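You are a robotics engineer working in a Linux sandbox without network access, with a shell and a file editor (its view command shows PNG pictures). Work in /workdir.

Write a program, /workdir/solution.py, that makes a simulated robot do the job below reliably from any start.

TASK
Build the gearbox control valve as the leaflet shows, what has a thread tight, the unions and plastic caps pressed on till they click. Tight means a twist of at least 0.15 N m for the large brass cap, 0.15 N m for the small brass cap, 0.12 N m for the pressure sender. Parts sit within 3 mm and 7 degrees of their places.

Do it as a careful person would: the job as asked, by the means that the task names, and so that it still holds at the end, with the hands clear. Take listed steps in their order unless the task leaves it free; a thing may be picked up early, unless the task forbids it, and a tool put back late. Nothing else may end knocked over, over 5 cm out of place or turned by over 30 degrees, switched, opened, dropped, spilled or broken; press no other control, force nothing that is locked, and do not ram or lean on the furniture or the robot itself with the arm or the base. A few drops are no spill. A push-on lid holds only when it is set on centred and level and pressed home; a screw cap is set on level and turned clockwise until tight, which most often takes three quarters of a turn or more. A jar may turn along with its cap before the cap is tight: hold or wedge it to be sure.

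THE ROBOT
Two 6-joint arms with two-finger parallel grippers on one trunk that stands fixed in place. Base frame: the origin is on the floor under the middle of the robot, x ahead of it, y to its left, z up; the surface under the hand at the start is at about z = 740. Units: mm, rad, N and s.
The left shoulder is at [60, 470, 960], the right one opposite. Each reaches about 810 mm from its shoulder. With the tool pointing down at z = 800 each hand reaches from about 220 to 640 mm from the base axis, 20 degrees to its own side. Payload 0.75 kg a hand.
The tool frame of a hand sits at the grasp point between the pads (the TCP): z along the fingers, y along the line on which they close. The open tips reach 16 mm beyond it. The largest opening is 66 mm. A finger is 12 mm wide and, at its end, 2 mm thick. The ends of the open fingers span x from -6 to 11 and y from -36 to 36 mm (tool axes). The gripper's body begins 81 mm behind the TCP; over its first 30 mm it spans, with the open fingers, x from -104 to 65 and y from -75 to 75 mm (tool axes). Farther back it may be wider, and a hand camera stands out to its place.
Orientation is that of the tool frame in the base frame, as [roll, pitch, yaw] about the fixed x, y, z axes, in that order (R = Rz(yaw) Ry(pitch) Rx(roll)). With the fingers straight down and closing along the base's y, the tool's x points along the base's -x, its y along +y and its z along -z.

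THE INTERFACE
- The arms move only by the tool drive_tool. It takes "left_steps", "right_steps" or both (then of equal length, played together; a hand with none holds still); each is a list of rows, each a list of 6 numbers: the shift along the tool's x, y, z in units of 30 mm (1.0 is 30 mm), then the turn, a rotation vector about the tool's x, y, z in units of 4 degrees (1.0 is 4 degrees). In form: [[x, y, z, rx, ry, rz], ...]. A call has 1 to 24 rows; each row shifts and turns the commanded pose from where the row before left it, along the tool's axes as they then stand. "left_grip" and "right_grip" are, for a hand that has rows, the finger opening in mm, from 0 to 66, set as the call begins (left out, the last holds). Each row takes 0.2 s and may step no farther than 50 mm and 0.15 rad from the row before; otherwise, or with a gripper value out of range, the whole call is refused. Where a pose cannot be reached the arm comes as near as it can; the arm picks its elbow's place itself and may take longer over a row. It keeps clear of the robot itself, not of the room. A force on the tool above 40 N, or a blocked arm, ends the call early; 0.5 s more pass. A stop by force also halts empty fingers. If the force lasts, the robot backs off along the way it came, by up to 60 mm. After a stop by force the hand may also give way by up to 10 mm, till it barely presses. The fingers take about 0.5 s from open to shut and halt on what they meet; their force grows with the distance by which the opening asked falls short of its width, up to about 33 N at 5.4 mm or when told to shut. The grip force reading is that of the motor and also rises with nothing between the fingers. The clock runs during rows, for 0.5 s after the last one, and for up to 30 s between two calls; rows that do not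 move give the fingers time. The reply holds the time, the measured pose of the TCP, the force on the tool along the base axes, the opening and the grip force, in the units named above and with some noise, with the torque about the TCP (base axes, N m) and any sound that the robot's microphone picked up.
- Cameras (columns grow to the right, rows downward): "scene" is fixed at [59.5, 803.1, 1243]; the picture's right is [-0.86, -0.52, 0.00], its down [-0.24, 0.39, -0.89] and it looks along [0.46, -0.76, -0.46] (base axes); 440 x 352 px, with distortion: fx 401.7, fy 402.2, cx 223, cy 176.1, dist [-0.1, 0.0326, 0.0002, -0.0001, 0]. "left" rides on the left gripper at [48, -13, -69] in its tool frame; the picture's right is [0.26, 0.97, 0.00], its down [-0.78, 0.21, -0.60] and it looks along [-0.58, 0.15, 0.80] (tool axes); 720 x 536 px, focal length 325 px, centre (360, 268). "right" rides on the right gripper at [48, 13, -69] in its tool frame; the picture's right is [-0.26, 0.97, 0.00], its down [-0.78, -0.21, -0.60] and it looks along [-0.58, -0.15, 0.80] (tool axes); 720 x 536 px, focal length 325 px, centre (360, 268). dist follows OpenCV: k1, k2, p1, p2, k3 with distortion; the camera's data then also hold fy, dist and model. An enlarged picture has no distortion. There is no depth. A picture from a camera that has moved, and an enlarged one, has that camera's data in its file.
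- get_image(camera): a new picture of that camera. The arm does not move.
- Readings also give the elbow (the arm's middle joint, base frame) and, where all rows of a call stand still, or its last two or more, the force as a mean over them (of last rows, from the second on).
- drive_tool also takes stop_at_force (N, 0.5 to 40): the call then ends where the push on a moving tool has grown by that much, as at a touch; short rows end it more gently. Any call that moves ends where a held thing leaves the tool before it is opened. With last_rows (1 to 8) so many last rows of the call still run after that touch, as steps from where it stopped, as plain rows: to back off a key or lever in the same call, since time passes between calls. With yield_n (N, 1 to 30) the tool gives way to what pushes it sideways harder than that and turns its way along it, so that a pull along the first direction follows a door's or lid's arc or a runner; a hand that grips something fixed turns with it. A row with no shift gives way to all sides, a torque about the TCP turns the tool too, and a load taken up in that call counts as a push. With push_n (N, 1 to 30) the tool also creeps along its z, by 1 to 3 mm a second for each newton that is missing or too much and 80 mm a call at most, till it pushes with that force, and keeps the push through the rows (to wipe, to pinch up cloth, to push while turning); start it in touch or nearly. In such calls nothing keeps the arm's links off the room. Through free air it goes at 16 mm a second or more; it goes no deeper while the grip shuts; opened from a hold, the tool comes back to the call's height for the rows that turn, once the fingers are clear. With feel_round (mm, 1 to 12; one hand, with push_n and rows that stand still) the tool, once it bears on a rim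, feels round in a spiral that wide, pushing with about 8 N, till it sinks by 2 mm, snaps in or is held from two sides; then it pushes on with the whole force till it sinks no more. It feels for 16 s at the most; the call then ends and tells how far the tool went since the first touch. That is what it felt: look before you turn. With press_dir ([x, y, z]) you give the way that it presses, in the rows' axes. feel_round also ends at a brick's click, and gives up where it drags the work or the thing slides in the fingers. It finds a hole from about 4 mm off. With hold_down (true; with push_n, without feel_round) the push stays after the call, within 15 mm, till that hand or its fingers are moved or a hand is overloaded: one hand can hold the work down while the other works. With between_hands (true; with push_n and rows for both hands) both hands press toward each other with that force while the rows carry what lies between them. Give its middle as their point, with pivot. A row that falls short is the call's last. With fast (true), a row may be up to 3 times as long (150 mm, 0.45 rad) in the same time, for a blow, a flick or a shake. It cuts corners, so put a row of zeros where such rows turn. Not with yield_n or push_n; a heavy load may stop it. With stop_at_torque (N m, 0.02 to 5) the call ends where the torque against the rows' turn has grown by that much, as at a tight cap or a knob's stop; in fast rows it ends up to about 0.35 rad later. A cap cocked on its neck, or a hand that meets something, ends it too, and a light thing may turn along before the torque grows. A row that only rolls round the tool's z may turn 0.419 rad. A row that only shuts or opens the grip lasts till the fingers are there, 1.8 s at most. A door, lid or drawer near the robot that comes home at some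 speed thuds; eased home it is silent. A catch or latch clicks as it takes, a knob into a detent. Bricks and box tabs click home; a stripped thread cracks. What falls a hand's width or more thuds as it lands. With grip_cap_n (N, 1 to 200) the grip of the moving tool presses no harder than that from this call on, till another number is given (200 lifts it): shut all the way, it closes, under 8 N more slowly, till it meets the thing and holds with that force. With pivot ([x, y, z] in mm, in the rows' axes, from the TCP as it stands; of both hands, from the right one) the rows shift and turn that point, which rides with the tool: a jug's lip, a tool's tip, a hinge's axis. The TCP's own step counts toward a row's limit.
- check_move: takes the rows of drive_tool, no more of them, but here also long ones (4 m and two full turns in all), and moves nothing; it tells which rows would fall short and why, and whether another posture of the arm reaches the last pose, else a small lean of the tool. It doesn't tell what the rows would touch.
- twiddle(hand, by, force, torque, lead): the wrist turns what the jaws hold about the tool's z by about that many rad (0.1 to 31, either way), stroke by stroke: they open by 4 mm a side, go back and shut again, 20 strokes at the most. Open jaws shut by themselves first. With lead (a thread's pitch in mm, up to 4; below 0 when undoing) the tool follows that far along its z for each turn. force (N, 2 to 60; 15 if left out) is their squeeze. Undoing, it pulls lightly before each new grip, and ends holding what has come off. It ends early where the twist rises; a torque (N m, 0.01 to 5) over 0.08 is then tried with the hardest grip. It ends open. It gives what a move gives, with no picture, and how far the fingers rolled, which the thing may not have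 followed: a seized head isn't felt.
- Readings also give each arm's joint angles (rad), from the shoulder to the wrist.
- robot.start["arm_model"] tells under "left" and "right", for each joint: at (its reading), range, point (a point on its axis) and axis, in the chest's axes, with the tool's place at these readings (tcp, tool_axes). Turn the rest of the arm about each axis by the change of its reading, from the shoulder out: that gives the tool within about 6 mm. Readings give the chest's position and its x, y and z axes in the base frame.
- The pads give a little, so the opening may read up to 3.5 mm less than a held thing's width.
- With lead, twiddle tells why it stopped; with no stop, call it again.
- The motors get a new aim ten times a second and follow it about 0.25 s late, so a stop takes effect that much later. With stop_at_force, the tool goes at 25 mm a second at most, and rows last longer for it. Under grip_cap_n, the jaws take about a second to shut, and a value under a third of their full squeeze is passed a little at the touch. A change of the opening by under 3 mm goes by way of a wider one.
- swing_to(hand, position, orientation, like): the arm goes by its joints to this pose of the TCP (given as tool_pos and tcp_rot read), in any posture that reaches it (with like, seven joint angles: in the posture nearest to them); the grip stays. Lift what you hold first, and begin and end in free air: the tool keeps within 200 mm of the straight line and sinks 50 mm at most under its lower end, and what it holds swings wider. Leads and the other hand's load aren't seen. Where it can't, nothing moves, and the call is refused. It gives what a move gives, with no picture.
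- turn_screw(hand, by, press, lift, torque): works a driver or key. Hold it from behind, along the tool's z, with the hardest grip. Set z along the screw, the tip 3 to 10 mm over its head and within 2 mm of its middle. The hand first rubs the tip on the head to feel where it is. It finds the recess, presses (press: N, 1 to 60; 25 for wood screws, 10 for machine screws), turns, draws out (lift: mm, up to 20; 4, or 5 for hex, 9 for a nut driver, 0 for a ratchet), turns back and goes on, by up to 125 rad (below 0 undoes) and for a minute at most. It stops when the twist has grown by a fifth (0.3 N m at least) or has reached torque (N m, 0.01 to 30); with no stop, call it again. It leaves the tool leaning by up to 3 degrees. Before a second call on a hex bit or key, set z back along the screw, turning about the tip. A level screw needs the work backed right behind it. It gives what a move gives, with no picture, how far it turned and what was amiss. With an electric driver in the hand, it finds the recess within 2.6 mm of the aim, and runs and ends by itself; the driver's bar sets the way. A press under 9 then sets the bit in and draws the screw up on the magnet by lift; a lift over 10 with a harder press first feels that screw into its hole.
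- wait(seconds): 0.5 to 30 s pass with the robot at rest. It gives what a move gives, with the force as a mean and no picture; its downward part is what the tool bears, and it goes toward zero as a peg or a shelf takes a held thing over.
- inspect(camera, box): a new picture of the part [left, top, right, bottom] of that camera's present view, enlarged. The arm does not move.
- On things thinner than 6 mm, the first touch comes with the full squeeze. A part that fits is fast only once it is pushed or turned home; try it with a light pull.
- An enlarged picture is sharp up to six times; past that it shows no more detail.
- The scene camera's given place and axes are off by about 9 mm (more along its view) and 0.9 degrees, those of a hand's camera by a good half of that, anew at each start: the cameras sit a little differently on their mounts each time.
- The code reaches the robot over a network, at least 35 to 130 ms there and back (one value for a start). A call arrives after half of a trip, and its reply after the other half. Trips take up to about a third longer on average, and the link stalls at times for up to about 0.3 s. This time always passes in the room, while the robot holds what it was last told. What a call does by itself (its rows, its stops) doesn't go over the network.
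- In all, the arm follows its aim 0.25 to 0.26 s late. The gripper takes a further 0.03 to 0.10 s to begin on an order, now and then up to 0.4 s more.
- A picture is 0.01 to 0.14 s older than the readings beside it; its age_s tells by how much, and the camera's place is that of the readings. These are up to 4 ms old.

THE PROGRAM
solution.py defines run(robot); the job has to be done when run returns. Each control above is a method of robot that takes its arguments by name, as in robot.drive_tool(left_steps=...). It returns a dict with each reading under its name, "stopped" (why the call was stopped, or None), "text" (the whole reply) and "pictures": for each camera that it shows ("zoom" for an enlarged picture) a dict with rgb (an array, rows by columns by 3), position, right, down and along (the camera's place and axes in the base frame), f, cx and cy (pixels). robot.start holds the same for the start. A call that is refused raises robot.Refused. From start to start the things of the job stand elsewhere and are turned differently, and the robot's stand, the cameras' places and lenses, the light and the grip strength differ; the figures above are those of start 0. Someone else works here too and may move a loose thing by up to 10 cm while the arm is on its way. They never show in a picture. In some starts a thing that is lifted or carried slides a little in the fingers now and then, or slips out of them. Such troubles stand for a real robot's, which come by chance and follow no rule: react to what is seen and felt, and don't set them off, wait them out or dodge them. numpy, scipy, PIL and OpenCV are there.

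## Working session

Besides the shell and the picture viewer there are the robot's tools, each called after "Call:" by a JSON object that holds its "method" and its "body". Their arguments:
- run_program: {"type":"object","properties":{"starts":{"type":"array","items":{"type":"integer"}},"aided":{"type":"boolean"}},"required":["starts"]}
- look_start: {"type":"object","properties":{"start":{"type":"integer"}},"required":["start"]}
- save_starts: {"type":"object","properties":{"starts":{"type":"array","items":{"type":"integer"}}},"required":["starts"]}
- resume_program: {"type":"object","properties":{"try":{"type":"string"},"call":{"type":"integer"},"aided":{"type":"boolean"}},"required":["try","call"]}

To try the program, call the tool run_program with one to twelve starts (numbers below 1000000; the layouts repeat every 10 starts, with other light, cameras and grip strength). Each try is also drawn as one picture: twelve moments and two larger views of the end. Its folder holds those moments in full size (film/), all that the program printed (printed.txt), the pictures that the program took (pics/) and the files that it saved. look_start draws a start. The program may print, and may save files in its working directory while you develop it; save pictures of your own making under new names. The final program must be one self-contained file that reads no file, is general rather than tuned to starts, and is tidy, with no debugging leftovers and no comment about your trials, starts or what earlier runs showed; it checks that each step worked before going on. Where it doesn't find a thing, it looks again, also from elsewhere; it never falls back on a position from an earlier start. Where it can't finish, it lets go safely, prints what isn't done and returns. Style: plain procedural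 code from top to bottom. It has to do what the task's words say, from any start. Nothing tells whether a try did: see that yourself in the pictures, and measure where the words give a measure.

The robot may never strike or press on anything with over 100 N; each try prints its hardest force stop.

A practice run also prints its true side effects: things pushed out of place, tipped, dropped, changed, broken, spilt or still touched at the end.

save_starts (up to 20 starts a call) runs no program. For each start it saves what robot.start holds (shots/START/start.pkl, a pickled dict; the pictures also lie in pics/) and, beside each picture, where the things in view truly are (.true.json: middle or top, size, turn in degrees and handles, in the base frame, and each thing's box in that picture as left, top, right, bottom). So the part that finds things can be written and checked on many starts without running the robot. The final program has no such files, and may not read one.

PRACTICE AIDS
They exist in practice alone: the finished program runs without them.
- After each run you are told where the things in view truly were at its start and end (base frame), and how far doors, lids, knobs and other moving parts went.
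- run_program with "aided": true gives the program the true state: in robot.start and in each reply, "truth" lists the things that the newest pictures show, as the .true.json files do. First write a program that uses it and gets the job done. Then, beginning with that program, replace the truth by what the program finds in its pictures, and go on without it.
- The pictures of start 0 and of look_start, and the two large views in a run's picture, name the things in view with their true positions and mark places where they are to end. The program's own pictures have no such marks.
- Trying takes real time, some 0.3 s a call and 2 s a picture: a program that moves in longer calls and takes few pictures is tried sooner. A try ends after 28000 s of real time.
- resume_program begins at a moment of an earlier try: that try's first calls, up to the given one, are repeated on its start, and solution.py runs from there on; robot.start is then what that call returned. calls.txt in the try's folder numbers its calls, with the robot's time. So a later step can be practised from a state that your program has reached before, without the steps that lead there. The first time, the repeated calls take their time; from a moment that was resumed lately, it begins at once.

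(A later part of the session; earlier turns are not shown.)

```bash
cd /workdir; cat src/30_survey.py src/40_parts.py src/45_where.py
```

```text
# ---------------------------------------------------------------- survey and calibration

CLEAR_Z = 875.0
PARK = {"left": (np.array([330.0, 300.0, 900.0]), leaning(-25, 0)), "right": (np.array([330.0, -300.0, 900.0]), leaning(25, 0))}
SEARCH_POSES = {  # TCP, yaw, lean
    ("left", "block"): [((400, 170, 980), -15, 27), ((420, 120, 940), -25, 25), ((380, 200, 930), -25, 20), ((440, 160, 960), -5, 25)],
    ("left", "left board"): [((380, 330, 1000), -5, 22), ((420, 380, 960), -10, 10), ((400, 300, 940), 15, 15)],
    ("right", "right board"): [((380, -200, 1000), 10, 22), ((420, -240, 960), 25, 15), ((400, -160, 940), 5, 20)],
    ("right", "block"): [((380, -60, 960), 40, 30), ((410, -40, 920), 35, 32), ((360, -20, 930), 30, 30)]}
CALIBRATION_VIEWS = {  # fixture, yaw off the arm's bearing, lean, distance of the camera
    "left": [("block", 35, 30, 190), ("block", -20, 15, 190), ("block", 10, 35, 150), ("block", 30, 10, 160), ("block", -10, 30, 170),
             ("left board", -25, 25, 210), ("left board", 25, 5, 220), ("left board", 0, 35, 200)],
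    "right": [("block", -25, 35, 210), ("block", 10, 35, 230), ("right board", -30, 30, 210), ("right board", 25, 10, 210),
              ("right board", -10, 5, 230), ("right board", 15, 35, 190)]}


def viewing_pose(hand, target, yaw, lean, distance):
    """A pose within reach that shows the target above the fingertips."""
    ray = np.array([-0.33, 0.09 if hand == "left" else -0.09, 0.94])
    choices = []
    for other_lean in range(0, 42, 2):
        for farther in range(0, 200, 20):
            R = leaning(bearing(hand, target) + yaw, other_lean)
            p = target - R @ (ARM[hand]["mount"][0] + ray * (distance + farther))
            p[2] = max(p[2], CLEAR_Z)
            choices.append((1000 * max(awkwardness(hand, p, R), 0) + abs(other_lean - lean) + farther / 2, (p, R)))
    return min(choices, key=lambda choice: choice[0])[1]


def park(robot, hand):
    if np.linalg.norm(true_pose(hand)[0] - PARK[hand][0]) > 25:
        travel(robot, hand, PARK[hand], CLEAR_Z)


def make_room_for(robot, hand):
    park(robot, "right" if hand == "left" else "left")


def find_fingers(robot, hand):
    for shift in ((0, 0, -50), (-30, 30, -30), (0, -60, -40)):
        views = []
        for opening in (30, 66):
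            travel(robot, hand, (PARK[hand][0] + shift, PARK[hand][1]), grip=opening, rest=4)
            views.append(make_view(hand, robot.get_image(camera=hand)["pictures"][hand]))
        pose, share, _, information = fit_fingers(views)
        if share > 0.8:
            ARM[hand]["fingers"] = pose, weight_of(information, [0.1, 0.05, 0.1, 0.004, 0.002, 0.002])
            ARM[hand]["table colour"] = np.median(views[0]["rgb"][10:120].reshape(-1, 3), 0)
            return
    raise Trouble(f"the {hand} camera does not show its fingers")


def find_fixture(robot, hand, name):
    for p, yaw, lean in SEARCH_POSES[hand, name]:
        travel(robot, hand, (np.array(p, float), leaning(yaw, lean)), rest=2)
        if sight_fixture(look(robot, hand), name, loose=True):
            calibrate()
            return
    raise Trouble(f"the {hand} camera does not find the {name}")


def survey(robot):
    for hand in ("right", "left"):
        find_fingers(robot, hand)
    calibrate()
    for hand in HANDS:
        find_fixture(robot, hand, hand + " board")
        find_fixture(robot, hand, "block")
        found = 0
        for name, yaw, lean, distance in CALIBRATION_VIEWS[hand]:
            travel(robot, hand, viewing_pose(hand, FIXTURES[name][:3], yaw, lean, distance), CLEAR_Z, rest=2)
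            view = look(robot, hand)
            if sight_fixture(view, name) or sight_fixture(view, name, loose=True):
                found += 1
                calibrate()
        if found < 3:
            raise Trouble(f"the {hand} arm could not be calibrated")
        travel(robot, hand, PARK[hand])


# ---------------------------------------------------------------- the parts
# A part's frame has its origin in the middle of its foot and z along its axis. A profile lists (radius, height)
# from the foot up, with the rim of a bore at either end; a hexagon is (width across flats, from, to).

PARTS = {  # grip: height and width; slot: the board and the foot's place on it; falls: the other tilts at which it can rest
    "piston": {"grip": (17, 20), "slot": ("left board", 66, 66, 0), "falls": [90],
               "profile": [(10, 0.6), (10, 4.5), (10, 6.4), (10, 14.7), (10, 16.6), (10, 20.5), (8.8, 21.8)]},
    "ball": {"grip": (9.5, 14), "slot": ("left board", 66, -66, 7), "falls": [], "profile": [(7, 0), (7, 14)]},
    "yellow spring": {"grip": (27, 19), "slot": ("left board", 0, 0, -14), "falls": [90], "profile": [(9.5, 0), (9.5, 34), (7.4, 34)]},
    "green spring": {"grip": (27, 14), "slot": ("left board", 66, 0, -14), "falls": [90], "profile": [(6.6, 0), (6.6, 34), (5, 34)]},
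    "large brass cap": {"grip": (14, 32), "slot": ("right board", -66, 66, 0), "falls": [90, 180], "hexagon": (32, 0.6, 20),
                        "profile": [(14.3, 0.3), (14.7, 20), (14.7, 24.2), (14.2, 24.8)]},
    "small brass cap": {"grip": (14, 25), "slot": ("right board", 0, 66, 0), "falls": [90, 180], "hexagon": (24.8, 0.7, 20.3),
                        "profile": [(11, 0.3), (11.4, 20.3), (11.4, 24.2), (10.7, 24.8)]},
    "pressure sender": {"grip": (27, 20), "slot": ("right board", 66, 66, -8), "falls": [91], "hexagon": (21.8, 8, 16.5),
                        "profile": [(6.8, 0), (6.8, 8), (10, 16.5), (10, 30.5), (9.1, 31.3)]},
    "strainer": {"grip": (23, 17), "slot": ("left board", 0, -66, 0), "falls": [90, 180],
                 "profile": [(7.9, 0), (7.9, 4.2), (7.9, 25.7), (8.2, 26.2), (8.2, 29.2), (4.85, 29.2)]},
    "inlet union": {"grip": (28, 14), "slot": ("right board", -66, 0, -10), "falls": [68, 90, 111],
                    "profile": [(8.35, 0), (8.35, 10), (12.4, 10), (12.4, 18.2), (6.85, 18.2), (6.85, 32.4), (5, 33.8)]},
    "outlet union": {"grip": (28, 10), "slot": ("right board", 0, 0, -10), "falls": [68, 90, 109],
                     "profile": [(5.9, 0), (5.9, 10), (9.9, 10), (9.9, 18.1), (5, 18.2), (5, 32.6), (3.1, 34)]},
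    "yellow dust cap": {"grip": (15.5, 22), "slot": ("right board", -66, -66, 0), "falls": [84, 180],
                        "profile": [(7.1, 0), (9.55, 0), (9.55, 14.7), (11.05, 14.7), (11.05, 17.2)]},
    "blue dust cap": {"grip": (15.5, 18), "slot": ("right board", 0, -66, 0), "falls": [84, 180],
                      "profile": [(5.2, 0), (7.4, 0), (7.4, 14.9), (9.1, 14.9), (9.1, 17.4)]},
    "spool": {"grip": (50, 14), "slot": ("left board", -66, 66, -14), "falls": [83, 108],
              "profile": [(10.9, 0), (10.9, 30.7), (14.8, 30.7), (14.8, 35.8), (6.8, 36.2), (6.8, 60.2)]},
    "lever": {"grip": (10, 28), "slot": ("left board", -66, 0, 0), "falls": [], "profile": [(14.2, 0), (14.2, 11.7), (7.5, 11.7)]},
    "black cap": {"grip": (11, 22), "slot": ("left board", 0, 66, 0), "falls": [90, 180],
                  "profile": [(7.1, 0), (11.05, 0), (11.05, 15), (10.1, 17.2)]}}
LEVER_ARM = (8.0, 68.0, 6.0)  # half its width, its length from the hub's axis, the height of its top


def inside_part(part, points):
    """Whether points lie well within the part, its bore taken as filled."""
    radii, heights = np.array(part["profile"], float).T
    radius, z = np.hypot(points[..., 0], points[..., 1]), points[..., 2]
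    limit = np.interp(z, heights + 1e-3 * np.arange(len(heights)), radii)
    inside = (z > heights[0] + 0.1) & (z < heights[-1] - 0.1) & (radius < limit - 0.2)
    if "hexagon" in part:
        flats, low, high = part["hexagon"]
        angle = np.arctan2(points[..., 1], points[..., 0]) % (np.pi / 3) - np.pi / 6
        inside |= (z > low + 0.1) & (z < high - 0.1) & (radius * np.cos(angle) < flats / 2 - 0.8)
    return inside


def part_edges(name, eye, above=-1.0, round_only=False):
    """The part's rims and outlines that an eye can see, leaving out what lies lower on it than above."""
    part = PARTS[name]
    if name == "ball":
        sight = eye - 7 * UP
        distance = np.linalg.norm(sight)
        points, tangents, polarity = circle(UP * 49 / distance, 7 * np.sqrt(1 - 49 / distance**2), 48)
        turn = rot_z(np.arctan2(sight[1], sight[0])) @ rot_y(np.arccos(sight[2] / distance))
        return points @ turn.T + 7 * UP, tangents @ turn.T, polarity
    edges = [circle(z * UP, radius, int(4 * radius) + 8) for radius, z in part["profile"]]
    azimuth, distance = np.arctan2(eye[1], eye[0]), max(np.hypot(eye[0], eye[1]), 1e-6)
    for (radius, low), (upper_radius, high) in zip(part["profile"], part["profile"][1:]):
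        if radius == upper_radius and high - low > 2 and distance > radius:
            for side in (-1, 1):
                out = rot_z(azimuth + side * np.arccos(radius / distance))[:, 0] * radius
                edges.append(segment(out + low * UP, out + high * UP, int(high - low)))
    if "hexagon" in part and not round_only:
        flats, low, high = part["hexagon"]
        corners = [rot_z(k * np.pi / 3)[:, 0] * flats / np.sqrt(3) for k in range(7)]
        for corner, following in zip(corners, corners[1:]):
            edges += [segment(corner + z * UP, following + z * UP, 10) for z in (low, high - 0.5)]
            edges.append(segment(corner * 0.99 + (low + 1) * UP, corner * 0.99 + (high - 1) * UP, int(high - low)))
    if name == "lever" and not round_only:
        edges += [segment((x, -14, LEVER_ARM[2]), (x, -LEVER_ARM[1], LEVER_ARM[2]), 30) for x in (-LEVER_ARM[0], LEVER_ARM[0])]
    edges = joined(edges)
    edges = some(edges, edges[0][:, 2] >= above)
    sight = eye - edges[0]
    sight /= np.linalg.norm(sight, axis=1)[:, None]
    rays = edges[0][:, None] + sight[:, None] * np.r_[0.8:8:0.8, 8:60:2.0][:, None]
    return some(edges, ~inside_part(part, rays).any(1))


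def part_height(name):
    return PARTS[name]["profile"][-1][1]


def rings_of(name, hexagon_scale=0.5):
    """The radii and heights of a part's rims, its hexagon taken as round."""
    flats, *ends = PARTS[name].get("hexagon", [0])
    return np.array(sorted(PARTS[name]["profile"] + [(flats * hexagon_scale, z) for z in ends], key=lambda ring: ring[1]), float)


def middle_height(name, rise):
    """The height of the middle of a resting part's axis, of which rise is the upward share."""
    radii, heights = rings_of(name).T
    return np.max(radii * np.sqrt(max(1 - rise**2, 0)) - (heights - part_height(name) / 2) * rise)


def slot_pose(name):
    board, *place = PARTS[name]["slot"]
    return compose(fixture_pose(board), (np.array(place, float), np.eye(3)))


def covered(view, things):
    """A copy of a view in which what lies behind these parts, given as (name, pose), is left out."""
    mask = np.zeros(view["hidden"].shape, np.uint8)
    for name, pose in things:
        rings = rings_of(name, 0.58)
        solids = [np.vstack([circle(z * UP, radius + 1, 16)[0] for radius, z in pair]) for pair in zip(rings, rings[1:])]
        if name == "lever":
            solids.append(np.array([(x, y, z) for x in (-9, 9) for y in (0, -LEVER_ARM[1]) for z in (0, LEVER_ARM[2])]))
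        for points in solids:
            pixels, depth = project(view, relative(camera_pose(view), pose), points)
            if depth.min() > 5:
                cv2.fillConvexPoly(mask, cv2.convexHull(pixels.astype(np.int32)), 1)
    return {key: view[key] for key in view if key != "slopes"} | {"hidden": view["hidden"] | (mask > 0)}


# ---------------------------------------------------------------- where the parts are and where they go
# Heights are those of a part's foot above the block's top: where it meets its port, and where it ends.

MOUNTS = {  # port, meets, ends, how; in the leaflet's order
    "piston": ("large", 8, -36, "drop"), "ball": ("small", 10, -28, "drop"),
    "yellow spring": ("large", 8, -14, "drop"), "green spring": ("small", 8, -14, "drop"),
    "large brass cap": ("large", 10, 0, "screw"), "small brass cap": ("small", 10, 0, "screw"),
    "pressure sender": ("sender", 0, -8, "screw"), "strainer": ("in", 0, -40, "drop"),
    "inlet union": ("in", 0, -10, "click"), "outlet union": ("out", 0, -10, "click"),
    "yellow dust cap": ("in", 24, 9, "click"), "blue dust cap": ("out", 24, 9, "click"),
    "spool": ("spool", 0, -32, "set"), "lever": ("spool", 29, 5, "set"), "black cap": ("spool", 29, 17, "click")}
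MOUNTED = []
PLACES = {}  # pose and floor height of the loose parts that are not in their slots
LOST = {}  # for a part that has to be looked for, the point near which it is expected
SEARCH_VIEWS = ((-18, 12, 240), (18, 22, 210))  # yaw off the arm's bearing, lean, distance of the camera


def mount_pose(name, height=None, block=None):
    port, _, end, _ = MOUNTS[name]
    place = np.array([*PORTS[port][:2], end if height is None else height], float)
    return compose(fixture_pose("block") if block is None else block, (place, np.eye(3)))


def rim_height(name):
    return PORTS[MOUNTS[name][0]][2]


def stands_out(name):
    return MOUNTS[name][2] + part_height(name) > 10


def whereabouts(name):
    return PLACES.get(name, (slot_pose(name), TABLE_Z + BOARD_HEIGHT))


def other_parts(name):
    """Name and pose of all other parts that can be seen or be in the way."""
    return [(other, mount_pose(other) if other in MOUNTED else whereabouts(other)[0])
            for other in PARTS if other != name and (other not in MOUNTED or stands_out(other))]


def floor_heights(points, margin=0.0):
    heights = np.full(len(points), TABLE_Z)
    for name, half in HALF_SIZE.items():
        p, R = fixture_pose(name)
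        heights[(np.abs((points - p) @ R)[:, :2] < np.add(half, margin)).all(1)] = TABLE_Z + FIXTURE_HEIGHT[name]
    return heights


def has_fallen(pose):
    return pose[1][2, 2] < 0.7


def middle_of(name, pose):
    return pose[0] + pose[1][:, 2] * part_height(name) / 2


def hidden_below(pose, floor):
    """How much of a part's length is sunk into the floor, less a little."""
    return -1.0 if has_fallen(pose) else floor - pose[0][2] - 0.5


def mounted_edges(name, eye):
    """The round edges of a mounted part in the block's frame."""
    foot = mount_pose(name, block=(0.7 * UP, np.eye(3)))[0]  # the edges of the block itself are chamfered by that much
    points, tangents, polarity = part_edges(name, eye - foot, rim_height(name) + 0.5 - foot[2], round_only=True)
    return points + foot, tangents, polarity


def block_shots(view, hiding):
    """Shots of the block and of each part that sits firmly on it, with what is nearer to the camera left out."""
    camera, shots = camera_pose(view), []
    view = covered(view, hiding)
    standing = [name for name in MOUNTED if stands_out(name)]
    for name in sorted(standing, key=lambda name: np.linalg.norm(mount_pose(name, MOUNTS[name][2] + 12)[0] - camera[0])):
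        if MOUNTS[name][3] != "drop":
            shots.append((view, camera, lambda eye, name=name: mounted_edges(name, eye)))
        view = covered(view, [(name, mount_pose(name))])
    return shots + [(view, camera, block_edges)]


def find_block(view, hiding, reach=16, turn=6):
    """The block's pose as this picture shows it, within a reach and a turn in degrees of where it was.
    hiding lists (name, pose) of parts in the way that aren't mounted yet."""
    camera, block, shots = camera_pose(view), fixture_pose("block"), block_shots(view, hiding)
    fits = [fit_edges(shots, block, [1, 1, 1, 0.005, 0.005, 0.01], (5, 3, 2))]
    if fits[0][1] < 0.7:
        step = 0.5 + reach / 55
        shifts = np.mgrid[-reach:reach:step, -reach:reach:step, 0:1].reshape(3, -1).T
        for angle in np.radians(np.arange(-turn, turn + 1, 2)):
            pose = nudged(block, np.array([0, 0, 0, 0, 0, angle]))
            seen = [(free, outline(free, relative(camera, pose), model(relative(pose, camera)[0]))[0]) for free, _, model in shots]
            scores = sum(len(edges[0]) * edge_scores(free, relative(camera, pose), some(edges, slice(None, None, 2)), shifts)
                         for free, edges in seen if len(edges[0]))
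            guess = nudged(pose, np.r_[shifts[np.argmax(scores)], 0, 0, 0])
            fits.append(fit_edges(shots, guess, [2, 2, 1, 0.005, 0.005, 0.03], (7, 5, 3, 2)))
    pose, share, count, _ = max(fits, key=lambda fit: fit[2])
    say('  block seen', dd(block, pose), round(share, 2), count, len(fits)) #DEV
    if share < 0.5 or count < 30:
        LOST["block"] = block[0]
        raise Trouble("the block is not where it was")
    LOST.pop("block", None)
    note_fixture("block", pose)
    return pose


def search_block(robot):
    make_room_for(robot, "left")
    for yaw, lean, distance in SEARCH_VIEWS * 2:
        travel(robot, "left", viewing_pose("left", FIXTURES["block"][:3], yaw, lean, distance + 40), CLEAR_Z, grip=66, rest=2)
        try:
            return find_block(look(robot, "left"), [], 110, 30)
        except Trouble:
            continue
    raise Trouble("the block is not found")


def part_shots(views, name, above):
    return [(view, camera_pose(view), lambda eye: part_edges(name, eye, above)) for view in views]


def fit_resting(views, name, pose, floor, reaches, height_doubt=0.5):
    """Fits a part that stands or lies on a floor, from a guess of its pose."""
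    upright_axis = np.abs(pose[1][2]) > 0.7
    doubt = np.r_[np.where(upright_axis, height_doubt, 2), np.where(upright_axis, 0.1, 0.06 if has_fallen(pose) else 0.004)]
    return fit_edges(part_shots(views, name, hidden_below(pose, floor)), pose, doubt, reaches)


def shift_scores(view, name, pose, above, shifts, every=1):
    """How well a part matches a picture for each shift from a pose, in the base's axes."""
    camera = camera_pose(view)
    edges = some(part_edges(name, relative(pose, camera)[0], above), slice(None, None, every))
    return edge_scores(view, relative(camera, pose), edges, shifts @ pose[1])


def locate(view, name, pose, floor):
    """Finds a part within some millimetres of a pose. Returns its pose and how well it matches."""
    shifts = np.mgrid[-12:12.1:0.6, -12:12.1:0.6, 0:1].reshape(3, -1).T
    scores = shift_scores(view, name, pose, hidden_below(pose, floor), shifts)
    fits = [fit_resting([view], name, (pose[0] + shift, pose[1]), floor, (3, 2, 2)) for shift in best_shifts(scores, shifts, 1.5, 3)]
    return max(fits, key=lambda fit: fit[2])[:2]


def resting_poses(name):
    """The ways in which a part can stand or lie on a floor, about the origin."""
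    poses = []
    for tilt in [0] + PARTS[name]["falls"]:
        turns = 24 if tilt % 180 or name == "lever" else 4 if "hexagon" in PARTS[name] else 1
        for heading in np.radians(15 * np.arange(turns)):
            R = rot_z(heading) @ rot_y(np.radians(tilt)) @ rot_z(np.pi / 2)
            poses.append((middle_height(name, R[2, 2]) * UP - R[:, 2] * part_height(name) / 2, R))
    return poses


def likely_poses(view, name, centre, count):
    """The poses on the table, a board or the block within 125 mm of a point that match a picture best, with their floors."""
    camera, guesses = camera_pose(view), []
    xx, yy, _, free = cv2.split(slopes_of(view))
    busy = cv2.GaussianBlur(np.minimum(xx + yy, 6) * free, (0, 0), 7)
    for tile in centre * [1, 1, 0] + np.mgrid[-100:101:50, -100:101:50, 0:1].reshape(3, -1).T:
        shifts = np.mgrid[-24:25:1.5, -24:25:1.5, 0:1].reshape(3, -1).T
        floors = floor_heights(tile + shifts)
        pixels = project(view, relative(camera, (tile, np.eye(3))), shifts + np.outer(floors + 10, UP))[0]
        worthwhile = in_picture(view, pixels) & (sample(busy, np.clip(pixels, 0, 9999)[None])[0] > 1.0)
        for floor in np.unique(floors[worthwhile]):
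            places = shifts[worthwhile & (floors == floor)]
            for p, R in resting_poses(name):
                scores = shift_scores(view, name, (tile + floor * UP + p, R), -1.0, places, 3)
                guesses.append((scores.max(), (tile + floor * UP + p + places[scores.argmax()], R), floor))
    return [guess[1:] for guess in sorted(guesses, key=lambda guess: -guess[0])[:count]]


def spot_part(views, name, centre):
    """Where two pictures agree best on a part: in its slot, at its port or loose.
    Returns the share of its edges that they show there, its pose and its floor."""
    views = [covered(view, other_parts(name)) for view in views]
    guesses = [(slot_pose(name), TABLE_Z + BOARD_HEIGHT)] + [guess for view in views for guess in likely_poses(view, name, centre, 30)]
    if stands_out(name):
        port, rim = mount_pose(name), FIXTURES["block"][2] + rim_height(name)
        heights = np.outer(np.arange(0, 60, 0.5), UP)
        port = raised(port, heights[shift_scores(views[0], name, port, part_height(name) - 8, heights).argmax(), 2])
        guesses.append((port, max(rim, port[0][2])))
    fits = []
    for guess, floor in guesses:
        pose, _, count, _ = fit_resting(views, name, guess, floor, (5, 3, 2), 1.5)
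        total = sum(len(model(relative(pose, camera)[0])[0]) for _, camera, model in part_shots(views, name, hidden_below(pose, floor)))
        fits.append((count / max(total, 60) * (abs(middle_of(name, pose)[2] - middle_of(name, guess)[2]) < 3.5), pose, floor))
    say('  search', [(middle_of(name, f[1]).round().tolist(), round(np.degrees(np.arccos(f[1][1][2, 2]))), round(f[0], 2)) for f in sorted(fits, key=lambda fit: -fit[0])[:30] if f[0] == max(g[0] for g in fits if np.linalg.norm(g[1][0] - f[1][0]) < 5)][:4]) #DEV
    return max(fits, key=lambda fit: fit[0])


def search(robot, name):
    """Looks for a part that has been moved or has fallen: first where it is expected, then all over the table."""
    near, finds = LOST[name], []
    others = [np.array([x, y, TABLE_Z]) for x in (370.0, 540.0) for y in range(-270, 451, 180)]
    for centre in [near] + sorted(others, key=lambda other: np.linalg.norm(other - near)):
        hand, views = "left" if centre[1] > -20 else "right", []
        make_room_for(robot, hand)
        target = np.r_[centre[:2], TABLE_Z + 20] - 20 * arm_axes(hand, centre)[:, 0]
        for yaw, lean, distance in SEARCH_VIEWS:
            travel(robot, hand, viewing_pose(hand, target, yaw, lean, distance), CLEAR_Z, grip=66, rest=2)
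            views.append(look(robot, hand))
        board = fit_fixture(views[0], hand + " board", False) or fit_fixture(views[0], hand + " board", True)
        if board is not None and np.linalg.norm(board[0][0] - FIXTURES[hand + " board"][:3]) < 120:
            note_fixture(hand + " board", board[0])
        finds.append(spot_part(views, name, centre))
        if finds[-1][0] > 0.6:
            break
    share, pose, floor = max(finds, key=lambda find: find[0])
    if share < 0.4:
        raise Trouble(f"the {name} is not found")
    PLACES[name] = pose, floor
    del LOST[name]
```

```bash
cd /workdir; cat src/50_handle.py
```

```text
# ---------------------------------------------------------------- handling

PAD = np.array([2.5, 0.0, 11.0])
TIP_CORNERS = np.array([[8.55, 0.0, 16.0], [-1.6, 0.0, 16.0]])
FINGER_EDGES = (((8.14, 1.9, 16), (21, 30, -48)), ((8.55, 0, 16), (20, 4, -40)), ((-1.6, 0, 16), (-30, 8, -64)))
FINGER_POINTS = np.vstack([np.linspace(tip, root, 9) for tip, root in FINGER_EDGES])
BODY_POINTS = np.array([(x, y, -81) for x in range(-104, 66, 13) for y in range(-72, 73, 12) if abs(x) < 30 or abs(y) < 40])
MOST_LEAN = 40
LEANS = (-35, 55)  # beyond these, the gripper's body comes too near the table
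TABLE_SPOTS = [np.array([330.0, y, TABLE_Z]) for y in range(-40, -221, -30)]
SPARE_SPOTS = [np.array([320.0, y, TABLE_Z]) for y in range(-220, 181, 50)]


def by_flats(name):
    return name.endswith("brass cap")


def grip_pose(name, pose, R):
    """The tool's pose, turned as R, with the pads on a part."""
    return pose[0] + PARTS[name]["grip"][0] * pose[1][:, 2] - R @ PAD, R


def carrying_height(name):
    return max(CLEAR_Z, 850 + PARTS[name]["grip"][0])


def hand_points(name, tool):
    """Points on the gripper's body and on the fingers, opened for a part."""
    finger = FINGER_POINTS + [0, PARTS[name]["grip"][1] / 2 + 7, 0]
    return np.vstack([finger, finger * [1, -1, 1], BODY_POINTS]) @ tool[1].T + tool[0]


def crowding(name, tool):
    """Above 0 where the hand would run into the table, a board, the block or another part."""
    points = hand_points(name, tool)
    heights = floor_heights(points, 3)
    for other, (foot, _) in other_parts(name):
        near = np.linalg.norm((points - foot)[:, :2], axis=1) < rings_of(other)[:, 0].max() + 4
        heights[near] = np.maximum(heights[near], foot[2] + part_height(other) + 2)
    return max((heights - points[:, 2]).max(), 0) / 20


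def grip_strain(hand, name, foot, yaw, lean, sweep=0):
    """The awkwardness of holding a part at a place, above and beyond it, and of turning it either way by sweep."""
    beyond = arm_axes(hand, foot) @ [8, 0, 25]
    poses = [grip_pose(name, (foot + shift, np.eye(3)), leaning(yaw + turn, lean)) for shift, turn in ((beyond, 0), (0, -sweep), (0, 0), (0, sweep))]
    return max([0] + [awkwardness(hand, *pose) for pose in poses])


def flat_yaws(pose, near):
    """The three yaws nearest to a given one in which the fingers lie on the flats of a hexagon."""
    first = (yaw_of(pose[1]) - near + 30) % 60 - 30
    return near + np.array(sorted(first + np.array([-60, 0, 60]), key=abs))


def grip_yaws(hand, name, pose):
    """The yaws in which the fingers can close on an upright part, the easiest first."""
    if name == "lever":
        return yaw_of(pose[1]) + 90 + np.array([0, -10, 10, -20, 20, -30, 30])
    if by_flats(name):
        return flat_yaws(pose, bearing(hand, pose[0]))
    return bearing(hand, pose[0]) + np.array([0, -10, 10, -20, 20, -30, 30, -45, 45, -60, 60, -80, 80])


def plan_grip(hand, name, source, target, sweep=0):
    """How a hand can take a part and bring it to a target pose: the strain, the least lean, the yaws at both ends."""
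    plans = []
    for lean in range(8, MOST_LEAN + 1, 2):
        takings = [(grip_strain(hand, name, source[0], yaw, lean) + crowding(name, grip_pose(name, source, leaning(yaw, lean))), yaw)
                   for yaw in grip_yaws(hand, name, source)]
        if name == "lever":
            turn = yaw_of(source[1].T @ target[1])
            plans += [(strain + grip_strain(hand, name, target[0], yaw + turn, lean), lean, yaw, yaw + turn) for strain, yaw in takings]
        else:
            yaws = bearing(hand, target[0]) + np.array([0, -10, 10, -20, 20, -30, 30])
            settings = [(grip_strain(hand, name, target[0], yaw, lean, sweep), yaw) for yaw in yaws]
            taking, setting = (min(choices, key=lambda choice: choice[0]) for choices in (takings, settings))
            plans.append((taking[0] + setting[0], lean, taking[1], setting[1]))
        if min(plan[0] for plan in plans) == 0:
            break
    return min(plans, key=lambda plan: plan[:2])


def holds(hand, name, over_corners=False):
    width = PARTS[name]["grip"][1]
    return width - 4.5 < ARM[hand]["width"] < width * (1.16 if over_corners else 1) + 1.8


def find_in_hand(view, name):
    """Finds the part between the fingers, also if it has slid or tipped there. Returns its pose in the tool's frame."""
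    hand = view["hand"]
    held, camera = ARM[hand]["held"], camera_mount(hand)
    tilt = 1e-4 if name == "ball" else 0.01
    shots = [(view, camera, lambda eye: part_edges(name, eye))]
    best = fit_edges(shots, held, [1, 1, 1, tilt, tilt, 0.05], (5, 3, 2))
    slides = np.mgrid[-8:8.1:0.8, 0:1, -6:14.1:0.8].reshape(3, -1).T
    guesses = []
    for tip in np.radians([0] if name == "ball" else np.arange(-24, 25, 4)):
        pose = PAD + rot_y(tip) @ (held[0] - PAD), rot_y(tip) @ held[1]
        scores = edge_scores(view, relative(camera, pose), part_edges(name, relative(pose, camera)[0]), slides @ pose[1])
        guesses.append((scores.max(), (pose[0] + slides[scores.argmax()], pose[1])))
    fits = [fit_edges(shots, pose, [1, 1, 1, 3 * tilt, 3 * tilt, 0.05], (5, 3, 2)) for _, pose in sorted(guesses, key=lambda guess: -guess[0])[:3]]
    slid = max(fits, key=lambda fit: fit[2])
    say('  in hand', dd(held, best[0]), round(best[1], 2), best[2], 'slid', dd(held, slid[0]), round(slid[1], 2), slid[2]) #DEV
    if slid[2] > 1.15 * best[2] + 5:
        best = slid
    if not holds(hand, name) or best[1] < 0.25:
        raise Trouble(f"the {name} is not seen between the fingers")
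    ARM[hand]["held"] = best[0]
    return best[0]


def clear_of_floor(name, tool, floor):
    return raised(tool, max(floor + 1.5 - hand_points(name, tool)[:, 2].min(), 0))


def grip_part(robot, hand, name, pose, floor, R):
    """Grips a part that rests about at a pose, on a floor of that height or sunk into it, with the tool turned as R."""
    make_room_for(robot, hand)
    width = PARTS[name]["grip"][1]
    travel(robot, hand, raised(grip_pose(name, pose, R), 35), CLEAR_Z, grip=width + (14 if has_fallen(pose) and not by_flats(name) else 18), rest=2)
    LOST[name] = pose[0]
    far = look(robot, hand)
    seen, share = locate(far, name, pose, floor)
    say('  seen', dd(pose, seen), round(share, 2), truth(robot, name)) #DEV
    if share < 0.4:
        raise Trouble(f"the {name} is not where it was")
    if by_flats(name) or name == "lever" or has_fallen(pose):
        R = rot_z(rot_vector(seen[1] @ pose[1].T)[2]) @ R
    grip = clear_of_floor(name, grip_pose(name, seen, R), floor)
    move(robot, hand, raised(grip, 18), step=9)
    move(robot, hand, raised(grip, 8), step=5)
    first = seen #DEV
    seen, share = fit_resting([far, look(robot, hand)], name, seen, floor, (5, 3, 2), 1.5)[:2]
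    say('  seen twice', dd(first, seen), round(share, 2)) #DEV
    grip = clear_of_floor(name, grip_pose(name, seen, R), floor)
    lower(robot, hand, PAD, grip[0] + R @ PAD, beyond=-0.8)
    hold_still(robot, hand, 4, grip=0)
    state(robot, hand, '  shut', grip) #DEV
    if not (ARM[hand]["width"] > 3 if has_fallen(pose) else holds(hand, name)):
        raise Trouble(f"the fingers did not close well on the {name}")
    p, R = relative(true_pose(hand), seen)
    pinched = (p + PARTS[name]["grip"][0] * R[:, 2]) * [1, 0, 1]
    R = rot(np.cross(R[:, 2], R[:, 2] * [1, 0, 1])) @ R
    ARM[hand]["held"] = pinched - PARTS[name]["grip"][0] * R[:, 2], R


def take(robot, hand, name, pose, floor, R):
    """Grips a part and draws it clear of its floor."""
    grip_part(robot, hand, name, pose, floor, R)
    if not lift(robot, hand, ARM[hand]["held"][0], hidden_below(pose, floor) + 4):
        let_go(robot, hand, name)
        raise Trouble(f"the {name} does not come up")
    del LOST[name]


def upright_lean(axis):
    """The lean that brings an axis, given in the tool's frame, upright."""
    return np.degrees(np.arctan2(-axis[0], -axis[2]))


def holding_pose(held, foot, yaw):
    """The tool's pose that brings the held part upright with its foot at a place."""
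    axis = held[1][:, 2]
    R = leaning(yaw, upright_lean(axis))
    R = rot(np.cross(R @ axis, UP)) @ R
    return foot - R @ held[0], R


def let_go(robot, hand, name):
    bear(robot, hand, ARM[hand]["held"][0], true_pose(hand), 0)
    hold_still(robot, hand, 3, grip=max(ARM[hand]["width"], PARTS[name]["grip"][1]) + 12)
    ARM[hand]["held"] = None


def set_down(robot, hand, name, foot, yaw, check=True):
    """Sets the held part on the table, if wanted after a look at how it sits in the fingers."""
    travel(robot, hand, holding_pose(ARM[hand]["held"], foot + 22 * UP, yaw), carrying_height(name), rest=2)
    held = find_in_hand(look(robot, hand), name) if check else ARM[hand]["held"]
    say('  carried', truth(robot, name)) #DEV
    move(robot, hand, holding_pose(held, foot + 8 * UP, yaw), step=7)
    lower(robot, hand, held[0], foot - 8 * UP)
    p, R = compose(true_pose(hand), held)
    say('  stood', p - foot, ARM[hand]['force']) #DEV
    PLACES[name] = (np.r_[p[:2], TABLE_Z], rot_z(np.radians(yaw_of(R)))), TABLE_Z
    let_go(robot, hand, name)
    move(robot, hand, raised(true_pose(hand), 24), step=6)


def tool_strain(hand, name, tool):
    return max(awkwardness(hand, *tool), awkwardness(hand, *raised(tool, 35)), 0) + crowding(name, tool)


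def free_spots(hand, name):
    """All ways to set the held part on the table as (strain, foot, yaw), the easiest first."""
    ways = [(tool_strain(hand, name, holding_pose(ARM[hand]["held"], foot, bearing(hand, foot) + turn))
             + abs(turn) / 2000 + abs(foot[1] + 50) / 10000, foot, bearing(hand, foot) + turn)
            for foot in SPARE_SPOTS for turn in range(-150, 151, 15)]
    return sorted(ways, key=lambda way: way[0])


def tumbling_grips(name, pose, floor, tilt):
    """All ways to grip a fallen part so that the wrist can bring its axis about to a tilt, the easiest first.
    Each is the strain, the hand, the tool's turn, and its lean at that tilt."""
    axis = pose[1][:, 2]
    if abs(axis[2]) > 0.8:
        yaws, rolls = yaw_of(pose[1]) + np.arange(0, 360, 60 if by_flats(name) else 20), [0]
    else:
        yaws, rolls = np.degrees(np.arctan2(axis[1], axis[0])) + np.array([0, 180]), [0, -8, 8, -16, 16]
    ways = [(np.inf, None, None, None)]
    for yaw, roll, first in ((yaw, roll, lean) for yaw in yaws for roll in rolls for lean in range(LEANS[0], LEANS[1] + 1, 15)):
        R = rot(np.radians(roll) * axis) @ leaning(yaw, first)
        lean = upright_lean(R.T @ axis)
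        lean -= np.sign(lean) * tilt
        last = np.clip(lean, *LEANS)
        if abs(lean - last) < 12:
            tool = clear_of_floor(name, grip_pose(name, pose, R), floor)
            bother = (abs(lean - last) + abs(roll)) / 100 + (abs(first - 10) + abs(last - 10)) / 2000
            ways += [(tool_strain(hand, name, tool) + bother, hand, R, last) for hand in HANDS]
    return sorted(ways, key=lambda way: way[0])


def tumble(robot, name, way, tilt):
    """Takes a fallen part and sets it on the table at a tilt; if not upright, then so that the next grip will be easy."""
    _, hand, R, lean = way
    pose, floor = PLACES[name]
    take(robot, hand, name, pose, floor, R)
    held, level = ARM[hand]["held"], leaning(0, lean).T
    underside = ARM[hand]["held"] = middle_of(name, held) - level[:, 2] * middle_height(name, level[:, 2] @ held[1][:, 2]), level
    spots = free_spots(hand, name)[:100]
    if tilt:
        spots = [(strain + tumbling_grips(name, compose(holding_pose(underside, foot, yaw), held), TABLE_Z, 0)[0][0], foot, yaw)
                 for strain, foot, yaw in spots]
    strain, foot, yaw = min(spots, key=lambda spot: spot[0])
    say('  to spot', round(strain, 2), foot, round(yaw - bearing(hand, foot)), 'lean', round(lean)) #DEV
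    set_down(robot, hand, name, foot, yaw, check=False)
    LOST[name] = foot


def stand_up(robot, name):
    """Stands a fallen part upright or, where the wrist can't do that at once, lays it so that it can."""
    upright, level = (tumbling_grips(name, *PLACES[name], tilt)[0] for tilt in (0, 90))
    say('  tumbling', upright[:2], level[:2]) #DEV
    if upright[0] < level[0] + 0.13:
        tumble(robot, name, upright, 0)
    else:
        tumble(robot, name, level, 90)


def bring_near(robot, name, target, sweep):
    """Stands a part on the table where the left hand can take it with the lean that its port calls for."""
    source, floor = whereabouts(name)
    hand, plans = "right" if source[0][1] < 0 else "left", []
    for foot in TABLE_SPOTS:
        spot = foot, rot_z(np.radians(bearing("left", foot) - 90 * (name == "lever")))
        first, second = plan_grip(hand, name, source, spot), plan_grip("left", name, spot, target, sweep)
        plans.append((first[0] + second[0], second[1] + first[1] / 10, first, spot))
    _, _, (_, lean, taking, setting), spot = min(plans, key=lambda plan: plan[:2])
    if by_flats(name):
        setting = flat_yaws(spot, setting)[0]
    say('  first plan', hand, spot[0], lean, round(taking), round(setting)) #DEV
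    take(robot, hand, name, source, floor, leaning(taking, lean))
    set_down(robot, hand, name, spot[0], setting)


def fetch(robot, name, sweep):
    """Gets a part into the left hand, the only one that reaches all ports. Returns the yaw in which to mount it."""
    for _ in range(5):
        if name in LOST:
            search(robot, name)
        if not has_fallen(whereabouts(name)[0]):
            break
        stand_up(robot, name)
    else:
        raise Trouble(f"the {name} does not stay upright")
    target = mount_pose(name, max(MOUNTS[name][2], -10))
    source, floor = whereabouts(name)
    if source[0][1] < 0 and floor == TABLE_Z + BOARD_HEIGHT or plan_grip("left", name, source, target, sweep)[0] > 0.15:
        bring_near(robot, name, target, sweep)
        source, floor = whereabouts(name)
    strain, lean, taking, setting = plan_grip("left", name, source, target, sweep)
    say('  left plan', round(strain, 2), lean, round(taking), round(setting), sweep) #DEV
    take(robot, "left", name, source, floor, leaning(taking, lean))
    return setting


def free_hand(robot, hand, name):
    """After a mishap, sets down what the hand still holds or notes where it lost it, and parks the hand."""
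    arm = ARM[hand]
    if arm["held"] is not None:
        hold_still(robot, hand, 3)
        if arm["width"] > 3 and lift(robot, hand, arm["held"][0], 10):
            try:
                set_down(robot, hand, name, *free_spots(hand, name)[0][1:])
            except Trouble:
                set_down(robot, hand, name, *free_spots(hand, name)[0][1:], check=False)
        LOST[name], arm["held"] = place_of(hand, PAD), None
    hold_still(robot, hand, 3, grip=arm["width"] + 12)
    park(robot, hand)
```

```bash
cd /workdir; cat src/60_mount.py src/90_run.py; ps aux | grep t14 | head -3; cat dev/t14.py
```

```text
# ---------------------------------------------------------------- mounting

THREAD_TURN, THREAD_PITCH = 1440, 1.5  # degrees from the start of a thread to its seat; mm
APPROACH_SLOPE = 0.7  # coming down toward the shoulder, all joints keep sliding one way and the arm is at its most exact
TRIAL_OFFSETS = ((0, 0), (0, 0), (1.1, 0), (-1.1, 0), (0, -1.2), (0, 1.2), (2.2, 0), (1.1, -1.8), (1.1, 1.8))


def sweep_of(name):
    """How far the hand turns either way in a screwing stroke, in degrees. Only a round head may do with less than 30."""
    if MOUNTS[name][3] != "screw":
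        return 0
    foot = mount_pose(name)[0]
    return 30 if by_flats(name) or grip_strain("left", name, foot, bearing("left", foot), MOST_LEAN - 4, 30) == 0 else 18


def way_in(name, held):
    """How far the fingers take a part into its port. They stay clear of the rim, and leave a catch to the fingertips."""
    _, meets, end, how = MOUNTS[name]
    clear = rim_height(name) + 3 - ((TIP_CORNERS - held[0]) @ held[1][:, 2]).min()
    return {"drop": meets - max(end, clear), "screw": 6 if by_flats(name) else 4, "click": 6.5, "set": meets - end + 1}[how]


def slide_in(robot, aim, yaw, way):
    """Presses the held part lightly into its port, giving way where the chamfer pushes it aside. Returns how deep it went."""
    held = ARM["left"]["held"]
    goal = aim - (way if way <= 6.5 else 4) * UP
    for _ in range(4):
        left = sink(robot, "left", held[0], holding_pose(held, goal, yaw), 4)
        foot = place_of("left", held[0])
        depth, aside = aim[2] - foot[2], (foot - goal)[:2]
        say('    sunk', arm_axes('left', aim).T @ (foot - aim), 'way', round(way, 1), np.degrees(compose(true_pose('left'), held)[1][:2, 2])) #DEV
        if depth > way - 1.5:
            break
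        if left < 0.7:
            goal = np.r_[foot[:2], aim[2] - way]
        elif depth > 0.5 and np.linalg.norm(aside) > 0.5:
            goal[:2] += 1.3 * aside
        else:
            break
    return depth


def turning(centre, start, angles):
    """The path that turns the left tool clockwise from a start pose about the upright axis through centre."""
    return [joints_for("left", centre + R @ (start[0] - centre), R @ start[1]) for R in (rot_z(-np.radians(angle)) for angle in angles)]


def twist(robot, centre, start, angles, force=0.0, **options):
    """Turns a gripped part, and goes on where a jolt of the thread has ended the move. Returns the twist felt."""
    for _ in range(3):
        reply = follow(robot, "left", turning(centre, start, angles), press=(start[1].T @ (centre - start[0]), force), rest=0, **options)
        if not reply["stopped"]:
            return ARM["left"]["torque"][2]
        done = yaw_of(start[1] @ true_pose("left")[1].T)
        angles = [angle for angle in angles[:-1] if angle > done] + [angles[-1]]
    raise Trouble(f"the hand was stopped while screwing: {reply['stopped']}")


def thread_takes(robot, name):
    """Gives the seated part a first turn and tries it with a light pull."""
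    foot = ARM["left"]["held"][0]
    twist(robot, place_of("left", foot), true_pose("left"), np.linspace(0, sweep_of(name), 6)[1:], 3)
    seat = place_of("left", foot)
    for pull in (2.5, 4.5, 6.5):
        bear(robot, "left", foot, true_pose("left"), -pull)
        say('  pull', (place_of('left', foot) - seat).round(1), round(seat[2] - FIXTURES['block'][2], 1), ARM['left']['force'][2]) #DEV
        if place_of("left", foot)[2] > seat[2] + 2.5:
            return False
        if ARM["left"]["force"][2] < -9:
            break
    return True


def enter(robot, name, yaw):
    """Brings the held part into its port or over its stem, trying round it till it goes.
    Returns the place where the part met the port, and the tool's yaw."""
    _, meets, _, how = MOUNTS[name]
    first = meets + (10 if by_flats(name) else 0)  # a brass cap first has to pass over its spring
    axes = arm_axes("left", mount_pose(name)[0])
    slant = axes @ [APPROACH_SLOPE, 0, 1]
    for attempt, (out, across) in enumerate(TRIAL_OFFSETS):
        above = holding_pose(ARM["left"]["held"], mount_pose(name, first)[0] + 16 * slant, yaw)
        travel(robot, "left", above, 0 if attempt else carrying_height(name), rest=2)
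        view = look(robot, "left")
        held = find_in_hand(view, name)
        say('  carried', truth(robot, name), 'stretch', round(stretch('left', *above))) #DEV
        block = find_block(view, [(name, compose(true_pose("left"), held))])
        mouth, way = mount_pose(name, meets, block)[0], way_in(name, held)
        if name == "lever":
            yaw += yaw_of(held[1].T @ holding_pose(held, mouth, yaw)[1].T @ block[1])
        aim = mouth + axes @ [out + 0.4, across, first - meets]
        move(robot, "left", holding_pose(held, aim + 8 * slant, yaw), step=5)
        lower(robot, "left", held[0], aim, APPROACH_SLOPE, beyond=0.5)
        at = axes.T @ (place_of("left", held[0]) - mouth) #DEV
        depth = slide_in(robot, mouth + axes @ [out, across, 0], yaw, way)
        say('  enter', attempt, 'from', at, 'to', axes.T @ (place_of("left", held[0]) - mouth), round(way, 1)) #DEV
        enough = {"drop": min(way - 1.5, 8), "screw": 2.5 if by_flats(name) else -3, "click": way - 1.5, "set": way - 3}[how]
        if depth > enough and (how != "screw" or thread_takes(robot, name)):
            return mouth, yaw
        if not lift(robot, "left", held[0], first - meets + max(depth, 0) + 3):
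            return mouth, yaw
    raise Trouble(f"the {name} does not go in")


def shut_and_turn(robot, name, centre, angle):
    """Shuts the fingers evenly on the part and turns it by an angle. Returns the pose it began in and the twist felt."""
    p, R = true_pose("left")
    start = p + R[:, 1] * (R[:, 1] @ (centre - p)), R
    felt = twist(robot, centre, start, np.r_[0, 0, np.linspace(0, angle, int(angle / 7.6) + 2)], grip=0)
    if not holds("left", name, True):
        raise Trouble(f"the {name} is not at its port")
    return start, felt


def is_tight(twists, hard):
    """Whether the twists felt in small steps show the hard stop at the seat, or stay high for longer than the way to it."""
    return twists[-1] > hard or len(twists) >= 8 and min(twists[-8:]) > hard / 2


def screw_in(robot, name, mouth, yaw):
    """Turns the part in stroke by stroke. A brass cap goes on in small steps till it is tight. The sender is turned by its
    round head till the fingers slip on it, and then tightened by its hexagon."""
    held, sweep, width = ARM["left"]["held"], sweep_of(name), PARTS[name]["grip"][1]
    centre = np.r_[mouth[:2], place_of("left", held[0])[2]]
    ARM["left"]["held"] = None
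    careful_from, loose, firm = THREAD_TURN + (-60 if by_flats(name) else 200), [], []
    for turned in range(sweep, THREAD_TURN + (300 if by_flats(name) else 60), 2 * sweep):
        back = np.r_[[2 * sweep] * 2, np.linspace(2 * sweep, 0, sweep // 4 + 2)]
        follow(robot, "left", turning(centre, holding_pose(held, centre, yaw + sweep), back), rest=0, grip=width + 12)
        at = arm_axes('left', centre).T @ (place_of('left', held[0]) - centre) #DEV
        quick = np.clip(careful_from - turned, 0, 2 * sweep)
        start, felt = shut_and_turn(robot, name, centre, quick)
        trace('stroke', turned, 'Tz', felt, 'at start', at, 'end', arm_axes('left', centre).T @ (place_of('left', held[0]) - centre), ARM['left']['width'], ARM['left']['force']) #DEV
        if by_flats(name) and loose and felt - np.median(loose) > 0.25:
            careful_from = turned
        elif quick:
            loose.append(felt)
        for angle in np.arange(quick + 4, 2 * sweep + 1, 4):
            firm.append(twist(robot, centre, start, [angle]) - np.median(loose))
            if turned + angle > THREAD_TURN - 25 and is_tight(firm, 0.36):
                say('  tight at', turned + angle, 'loose', np.median(loose), np.array(firm)) #DEV
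                return open_fingers(robot, name)
        centre[2] -= THREAD_PITCH * 2 * sweep / 360 * (turned < THREAD_TURN)
    say('  strokes done', np.median(loose), np.array(loose[-5:]), np.array(firm)) #DEV
    if by_flats(name):
        raise Trouble(f"the {name} does not get tight")
    tighten_hexagon(robot, name, np.median(loose))


def open_fingers(robot, name):
    ARM["left"]["held"] = PAD, np.eye(3)
    let_go(robot, "left", name)


def look_down_on(robot, name):
    """Backs away from a part that was let go. Returns a picture of it and the block's pose in that."""
    move(robot, "left", raised(true_pose("left"), 28), step=7, rest=2)
    view = look(robot, "left")
    return view, find_block(view, [(name, mount_pose(name))] if stands_out(name) else [])


def hexagon_pose(view, name, block):
    """A mounted part's pose, turned as the picture shows its hexagon."""
    foot, low = mount_pose(name, block=block)[0], PARTS[name]["hexagon"][1] - 0.5
    fits = [fit_edges(part_shots([view], name, low), (foot + 0.7 * UP, rot_z(angle)), [0.5, 0.5, 0.7, 0.003, 0.003, 0.1], (4, 3, 2))
            for angle in np.radians(np.arange(0, 60, 6))]
    say('  hexagon', [(round(yaw_of(f[0][1])), f[2]) for f in fits]) #DEV
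    return foot, max(fits, key=lambda fit: fit[2])[0][1]


def tighten_hexagon(robot, name, loose):
    """Grips the sender's hexagon with the fingertips just above the block, and turns it in small steps till it is tight."""
    firm = []
    for _ in range(8):
        open_fingers(robot, name)
        view, block = look_down_on(robot, name)
        pose = hexagon_pose(view, name, block)
        centre = np.r_[pose[0][:2], block[0][2]]
        grips = [clear_of_floor(name, (centre - R @ PAD, R), centre[2] + 1.5)
                 for lean in range(8, MOST_LEAN + 7, 2) for R in (leaning(yaw, lean) for yaw in flat_yaws(pose, bearing("left", centre)))]
        grip = min(grips, key=lambda tool: max(awkwardness("left", *tool) - 0.15, 0))
        travel(robot, "left", raised(grip, 30), grip=PARTS[name]["hexagon"][0] + 8)
        move(robot, "left", raised(grip, 9), step=6)
        lower(robot, "left", PAD, grip[0] + grip[1] @ PAD, beyond=-0.3)
        state(robot, 'left', '  low', grip) #DEV
        start, _ = shut_and_turn(robot, name, centre, 0)
        for angle in range(3, 25, 3):
            firm.append(twist(robot, centre, start, [angle]) - loose)
            if is_tight(firm, 0.3):
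                say('  hex tight', angle, ARM['left']['width'], np.array(firm), round(yaw_of(grip[1]) % 60), round(stretch('left', *grip)), truth(robot, name)) #DEV
                return open_fingers(robot, name)
    say('  not tight', np.array(firm)) #DEV
    raise Trouble(f"the {name} does not get tight")


def bore_shows(view, name, block):
    *middle, radius = PORTS[MOUNTS[name][0]]
    shots = [(view, camera_pose(view), lambda eye: circle(np.array(middle), radius, 40, 1))]
    return fit_edges(shots, block, [0.3, 0.3, 0.3, 0.001, 0.001, 0.001], (2, 2))[1] > 0.56


def height_above_seat(view, name, block):
    """How far a part stands above its place. One that ends deep in its bore counts as there if it doesn't stick out."""
    pose, sunk = mount_pose(name, block=block), rim_height(name) - MOUNTS[name][2]
    shifts = np.outer(np.arange(-2 if stands_out(name) else sunk + 5 - part_height(name), 60, 0.5), UP)
    scores = shift_scores(view, name, pose, sunk + 0.5 if stands_out(name) else part_height(name) - 8, shifts)
    say('  seat', shifts[scores.argmax()][2], scores.max().round(2), 'at end', scores[:12].max().round(2)) #DEV
    if not stands_out(name) and (scores.max() < 0.4 or bore_shows(view, name, block)):
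        return 0.0
    if scores.max() < 0.22:
        raise Trouble(f"the {name} is not seen at its port")
    return shifts[(scores * np.where(shifts[:, 2] < 4, 1.3, 1)).argmax(), 2]


def press_top(robot, name, block, height, force):
    """Presses on a part that stands by a height above its place with the shut fingertips, till it clicks or that force is reached.
    True if they came down to the rim of its port."""
    top, R = mount_pose(name, MOUNTS[name][2] + part_height(name) + height + 1, block)[0], true_pose("left")[1]
    tip = TIP_CORNERS[0] - [1, 0, 0]
    move(robot, "left", (top + 18 * UP - R @ tip, R), step=9, grip=0)
    move(robot, "left", (top + 10 * UP - R @ tip, R), step=4)
    lower(robot, "left", tip, top, beyond=-2.5)
    rim = block[0][2] + rim_height(name)
    aim = np.r_[(place_of("left", tip)[:2] + top[:2]) / 2, max(top[2] - height - 7, rim + 2)]
    reached = aim[2] + sink(robot, "left", tip, (aim - R @ tip, R), force)
    say('  pressed', arm_axes('left', top).T @ (place_of('left', tip) - top), ARM['left']['force'], clicks(), SOUNDS[-2:]) #DEV
    lift(robot, "left", tip, 4)
    return reached < rim + 3.5


def click_home(robot, name, block, height):
    """Presses a part on till all catches so far hold. One that has sprung only takes again after it has been lifted a little."""
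    wanted = sum(MOUNTS[other][3] == "click" for other in MOUNTED + [name])
    R = true_pose("left")[1]
    for force in (12, 14, 16, 18, 20, 20, 20, 20, 20):
        if clicks() >= wanted:
            return
        heard = len(SOUNDS)
        press_top(robot, name, block, height, force)
        height = 1.0
        if clicks() < wanted and (SOUNDS[-1].endswith("pop") if len(SOUNDS) > heard else force > 12):
            pose = mount_pose(name, block=block)
            grip_part(robot, "left", name, pose, max(pose[0][2], block[0][2]), R)
            lift(robot, "left", ARM["left"]["held"][0], 2.5)
            let_go(robot, "left", name)
            view, block = look_down_on(robot, name)
            height = height_above_seat(view, name, block)
    if clicks() < wanted:
        raise Trouble(f"the {name} does not click")


def fasten(robot, name, mouth, yaw):
    """Lets go of a part that has entered its port, screws or presses it home, and checks that it sits where it should."""
    how = MOUNTS[name][3]
    LOST[name] = mouth
    if how == "screw":
        screw_in(robot, name, mouth, yaw)
    else:
        let_go(robot, "left", name)
    for attempt in range(3):
        view, block = look_down_on(robot, name)
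        height = height_above_seat(view, name, block)
        if how == "click" and attempt == 0:
            click_home(robot, name, block, height)
        elif height < 4 or press_top(robot, name, block, height, 4) and not stands_out(name):
            del LOST[name]
            return
    raise Trouble(f"the {name} does not go home")


def mount(robot, name):
    """Mounts a part, and starts anew with it after a mishap."""
    for _ in range(6):
        try:
            if "block" in LOST:
                search_block(robot)
            fasten(robot, name, *enter(robot, name, fetch(robot, name, sweep_of(name))))
            MOUNTED.append(name)
            return
        except Trouble as trouble:
            print(f"Mishap: {trouble}.")
            say('TROUBLE', trouble, truth(robot, name), [ARM[h]['width'] for h in HANDS]) #DEV
            for hand in HANDS:
                free_hand(robot, hand, name)
    raise Trouble(f"the {name} could not be mounted")


def run(robot):
    begin_arms(robot.start)
    try:
        survey(robot)
        for name in MOUNTS:
            mount(robot, name)
        print("The valve is built.")
    except Trouble as trouble:
        print(f"Gave up: {trouble}. Not mounted: {', '.join(name for name in MOUNTS if name not in MOUNTED)}.")
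    for hand in HANDS:
        try:
            hold_still(robot, hand, 3, grip=ARM[hand]["width"] + 12)
            park(robot, hand)
        except Trouble as trouble:
            print(f"The {hand} hand could not be parked: {trouble}.")
agent     7786  0.0  0.0   4320  2628 ?        S    00:10   0:00 grep t14
from pic import *
import off,time,re
TN = {'piston': 'bronze piston', 'ball': 'steel ball', 'strainer': 'oil strainer', 'inlet union': 'brass inlet union', 'outlet union': 'steel outlet union', 'spool': 'selector spool', 'lever': 'red selector lever', 'black cap': 'black lever cap'}
for run,name in [(a.split(':')[0],a.split(':')[1]) for a in sys.argv[1:]]:
    P,L=pictures(run); a,b=span(run,name); ck_before(run,name)
    l=[p for p in P if a<p['call']<=b and p['kind'] in HANDS and p['r'][p['kind']+'_width']>63]
    for p,q in zip(l[::2],l[1::2]):
        views=[get(p),get(q)]; t=q['truth'][TN.get(name,name)]; hand=p['kind']
        cam=camera_pose(views[1]); ray=true_pose(hand)[1]@[-0.33,0.09 if hand=='left' else -0.09,0.94]; centre=cam[0]+ray*(760-cam[0][2])/ray[2]
        t0=time.time(); print(run[-2:],p['call'],hand[0],centre[:2].round(),'truth',t['centre'],t['tilt'],end=' '); spot_part(views,name,centre); print('      t',round(time.time()-t0))  if p is l[0] else 0
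```

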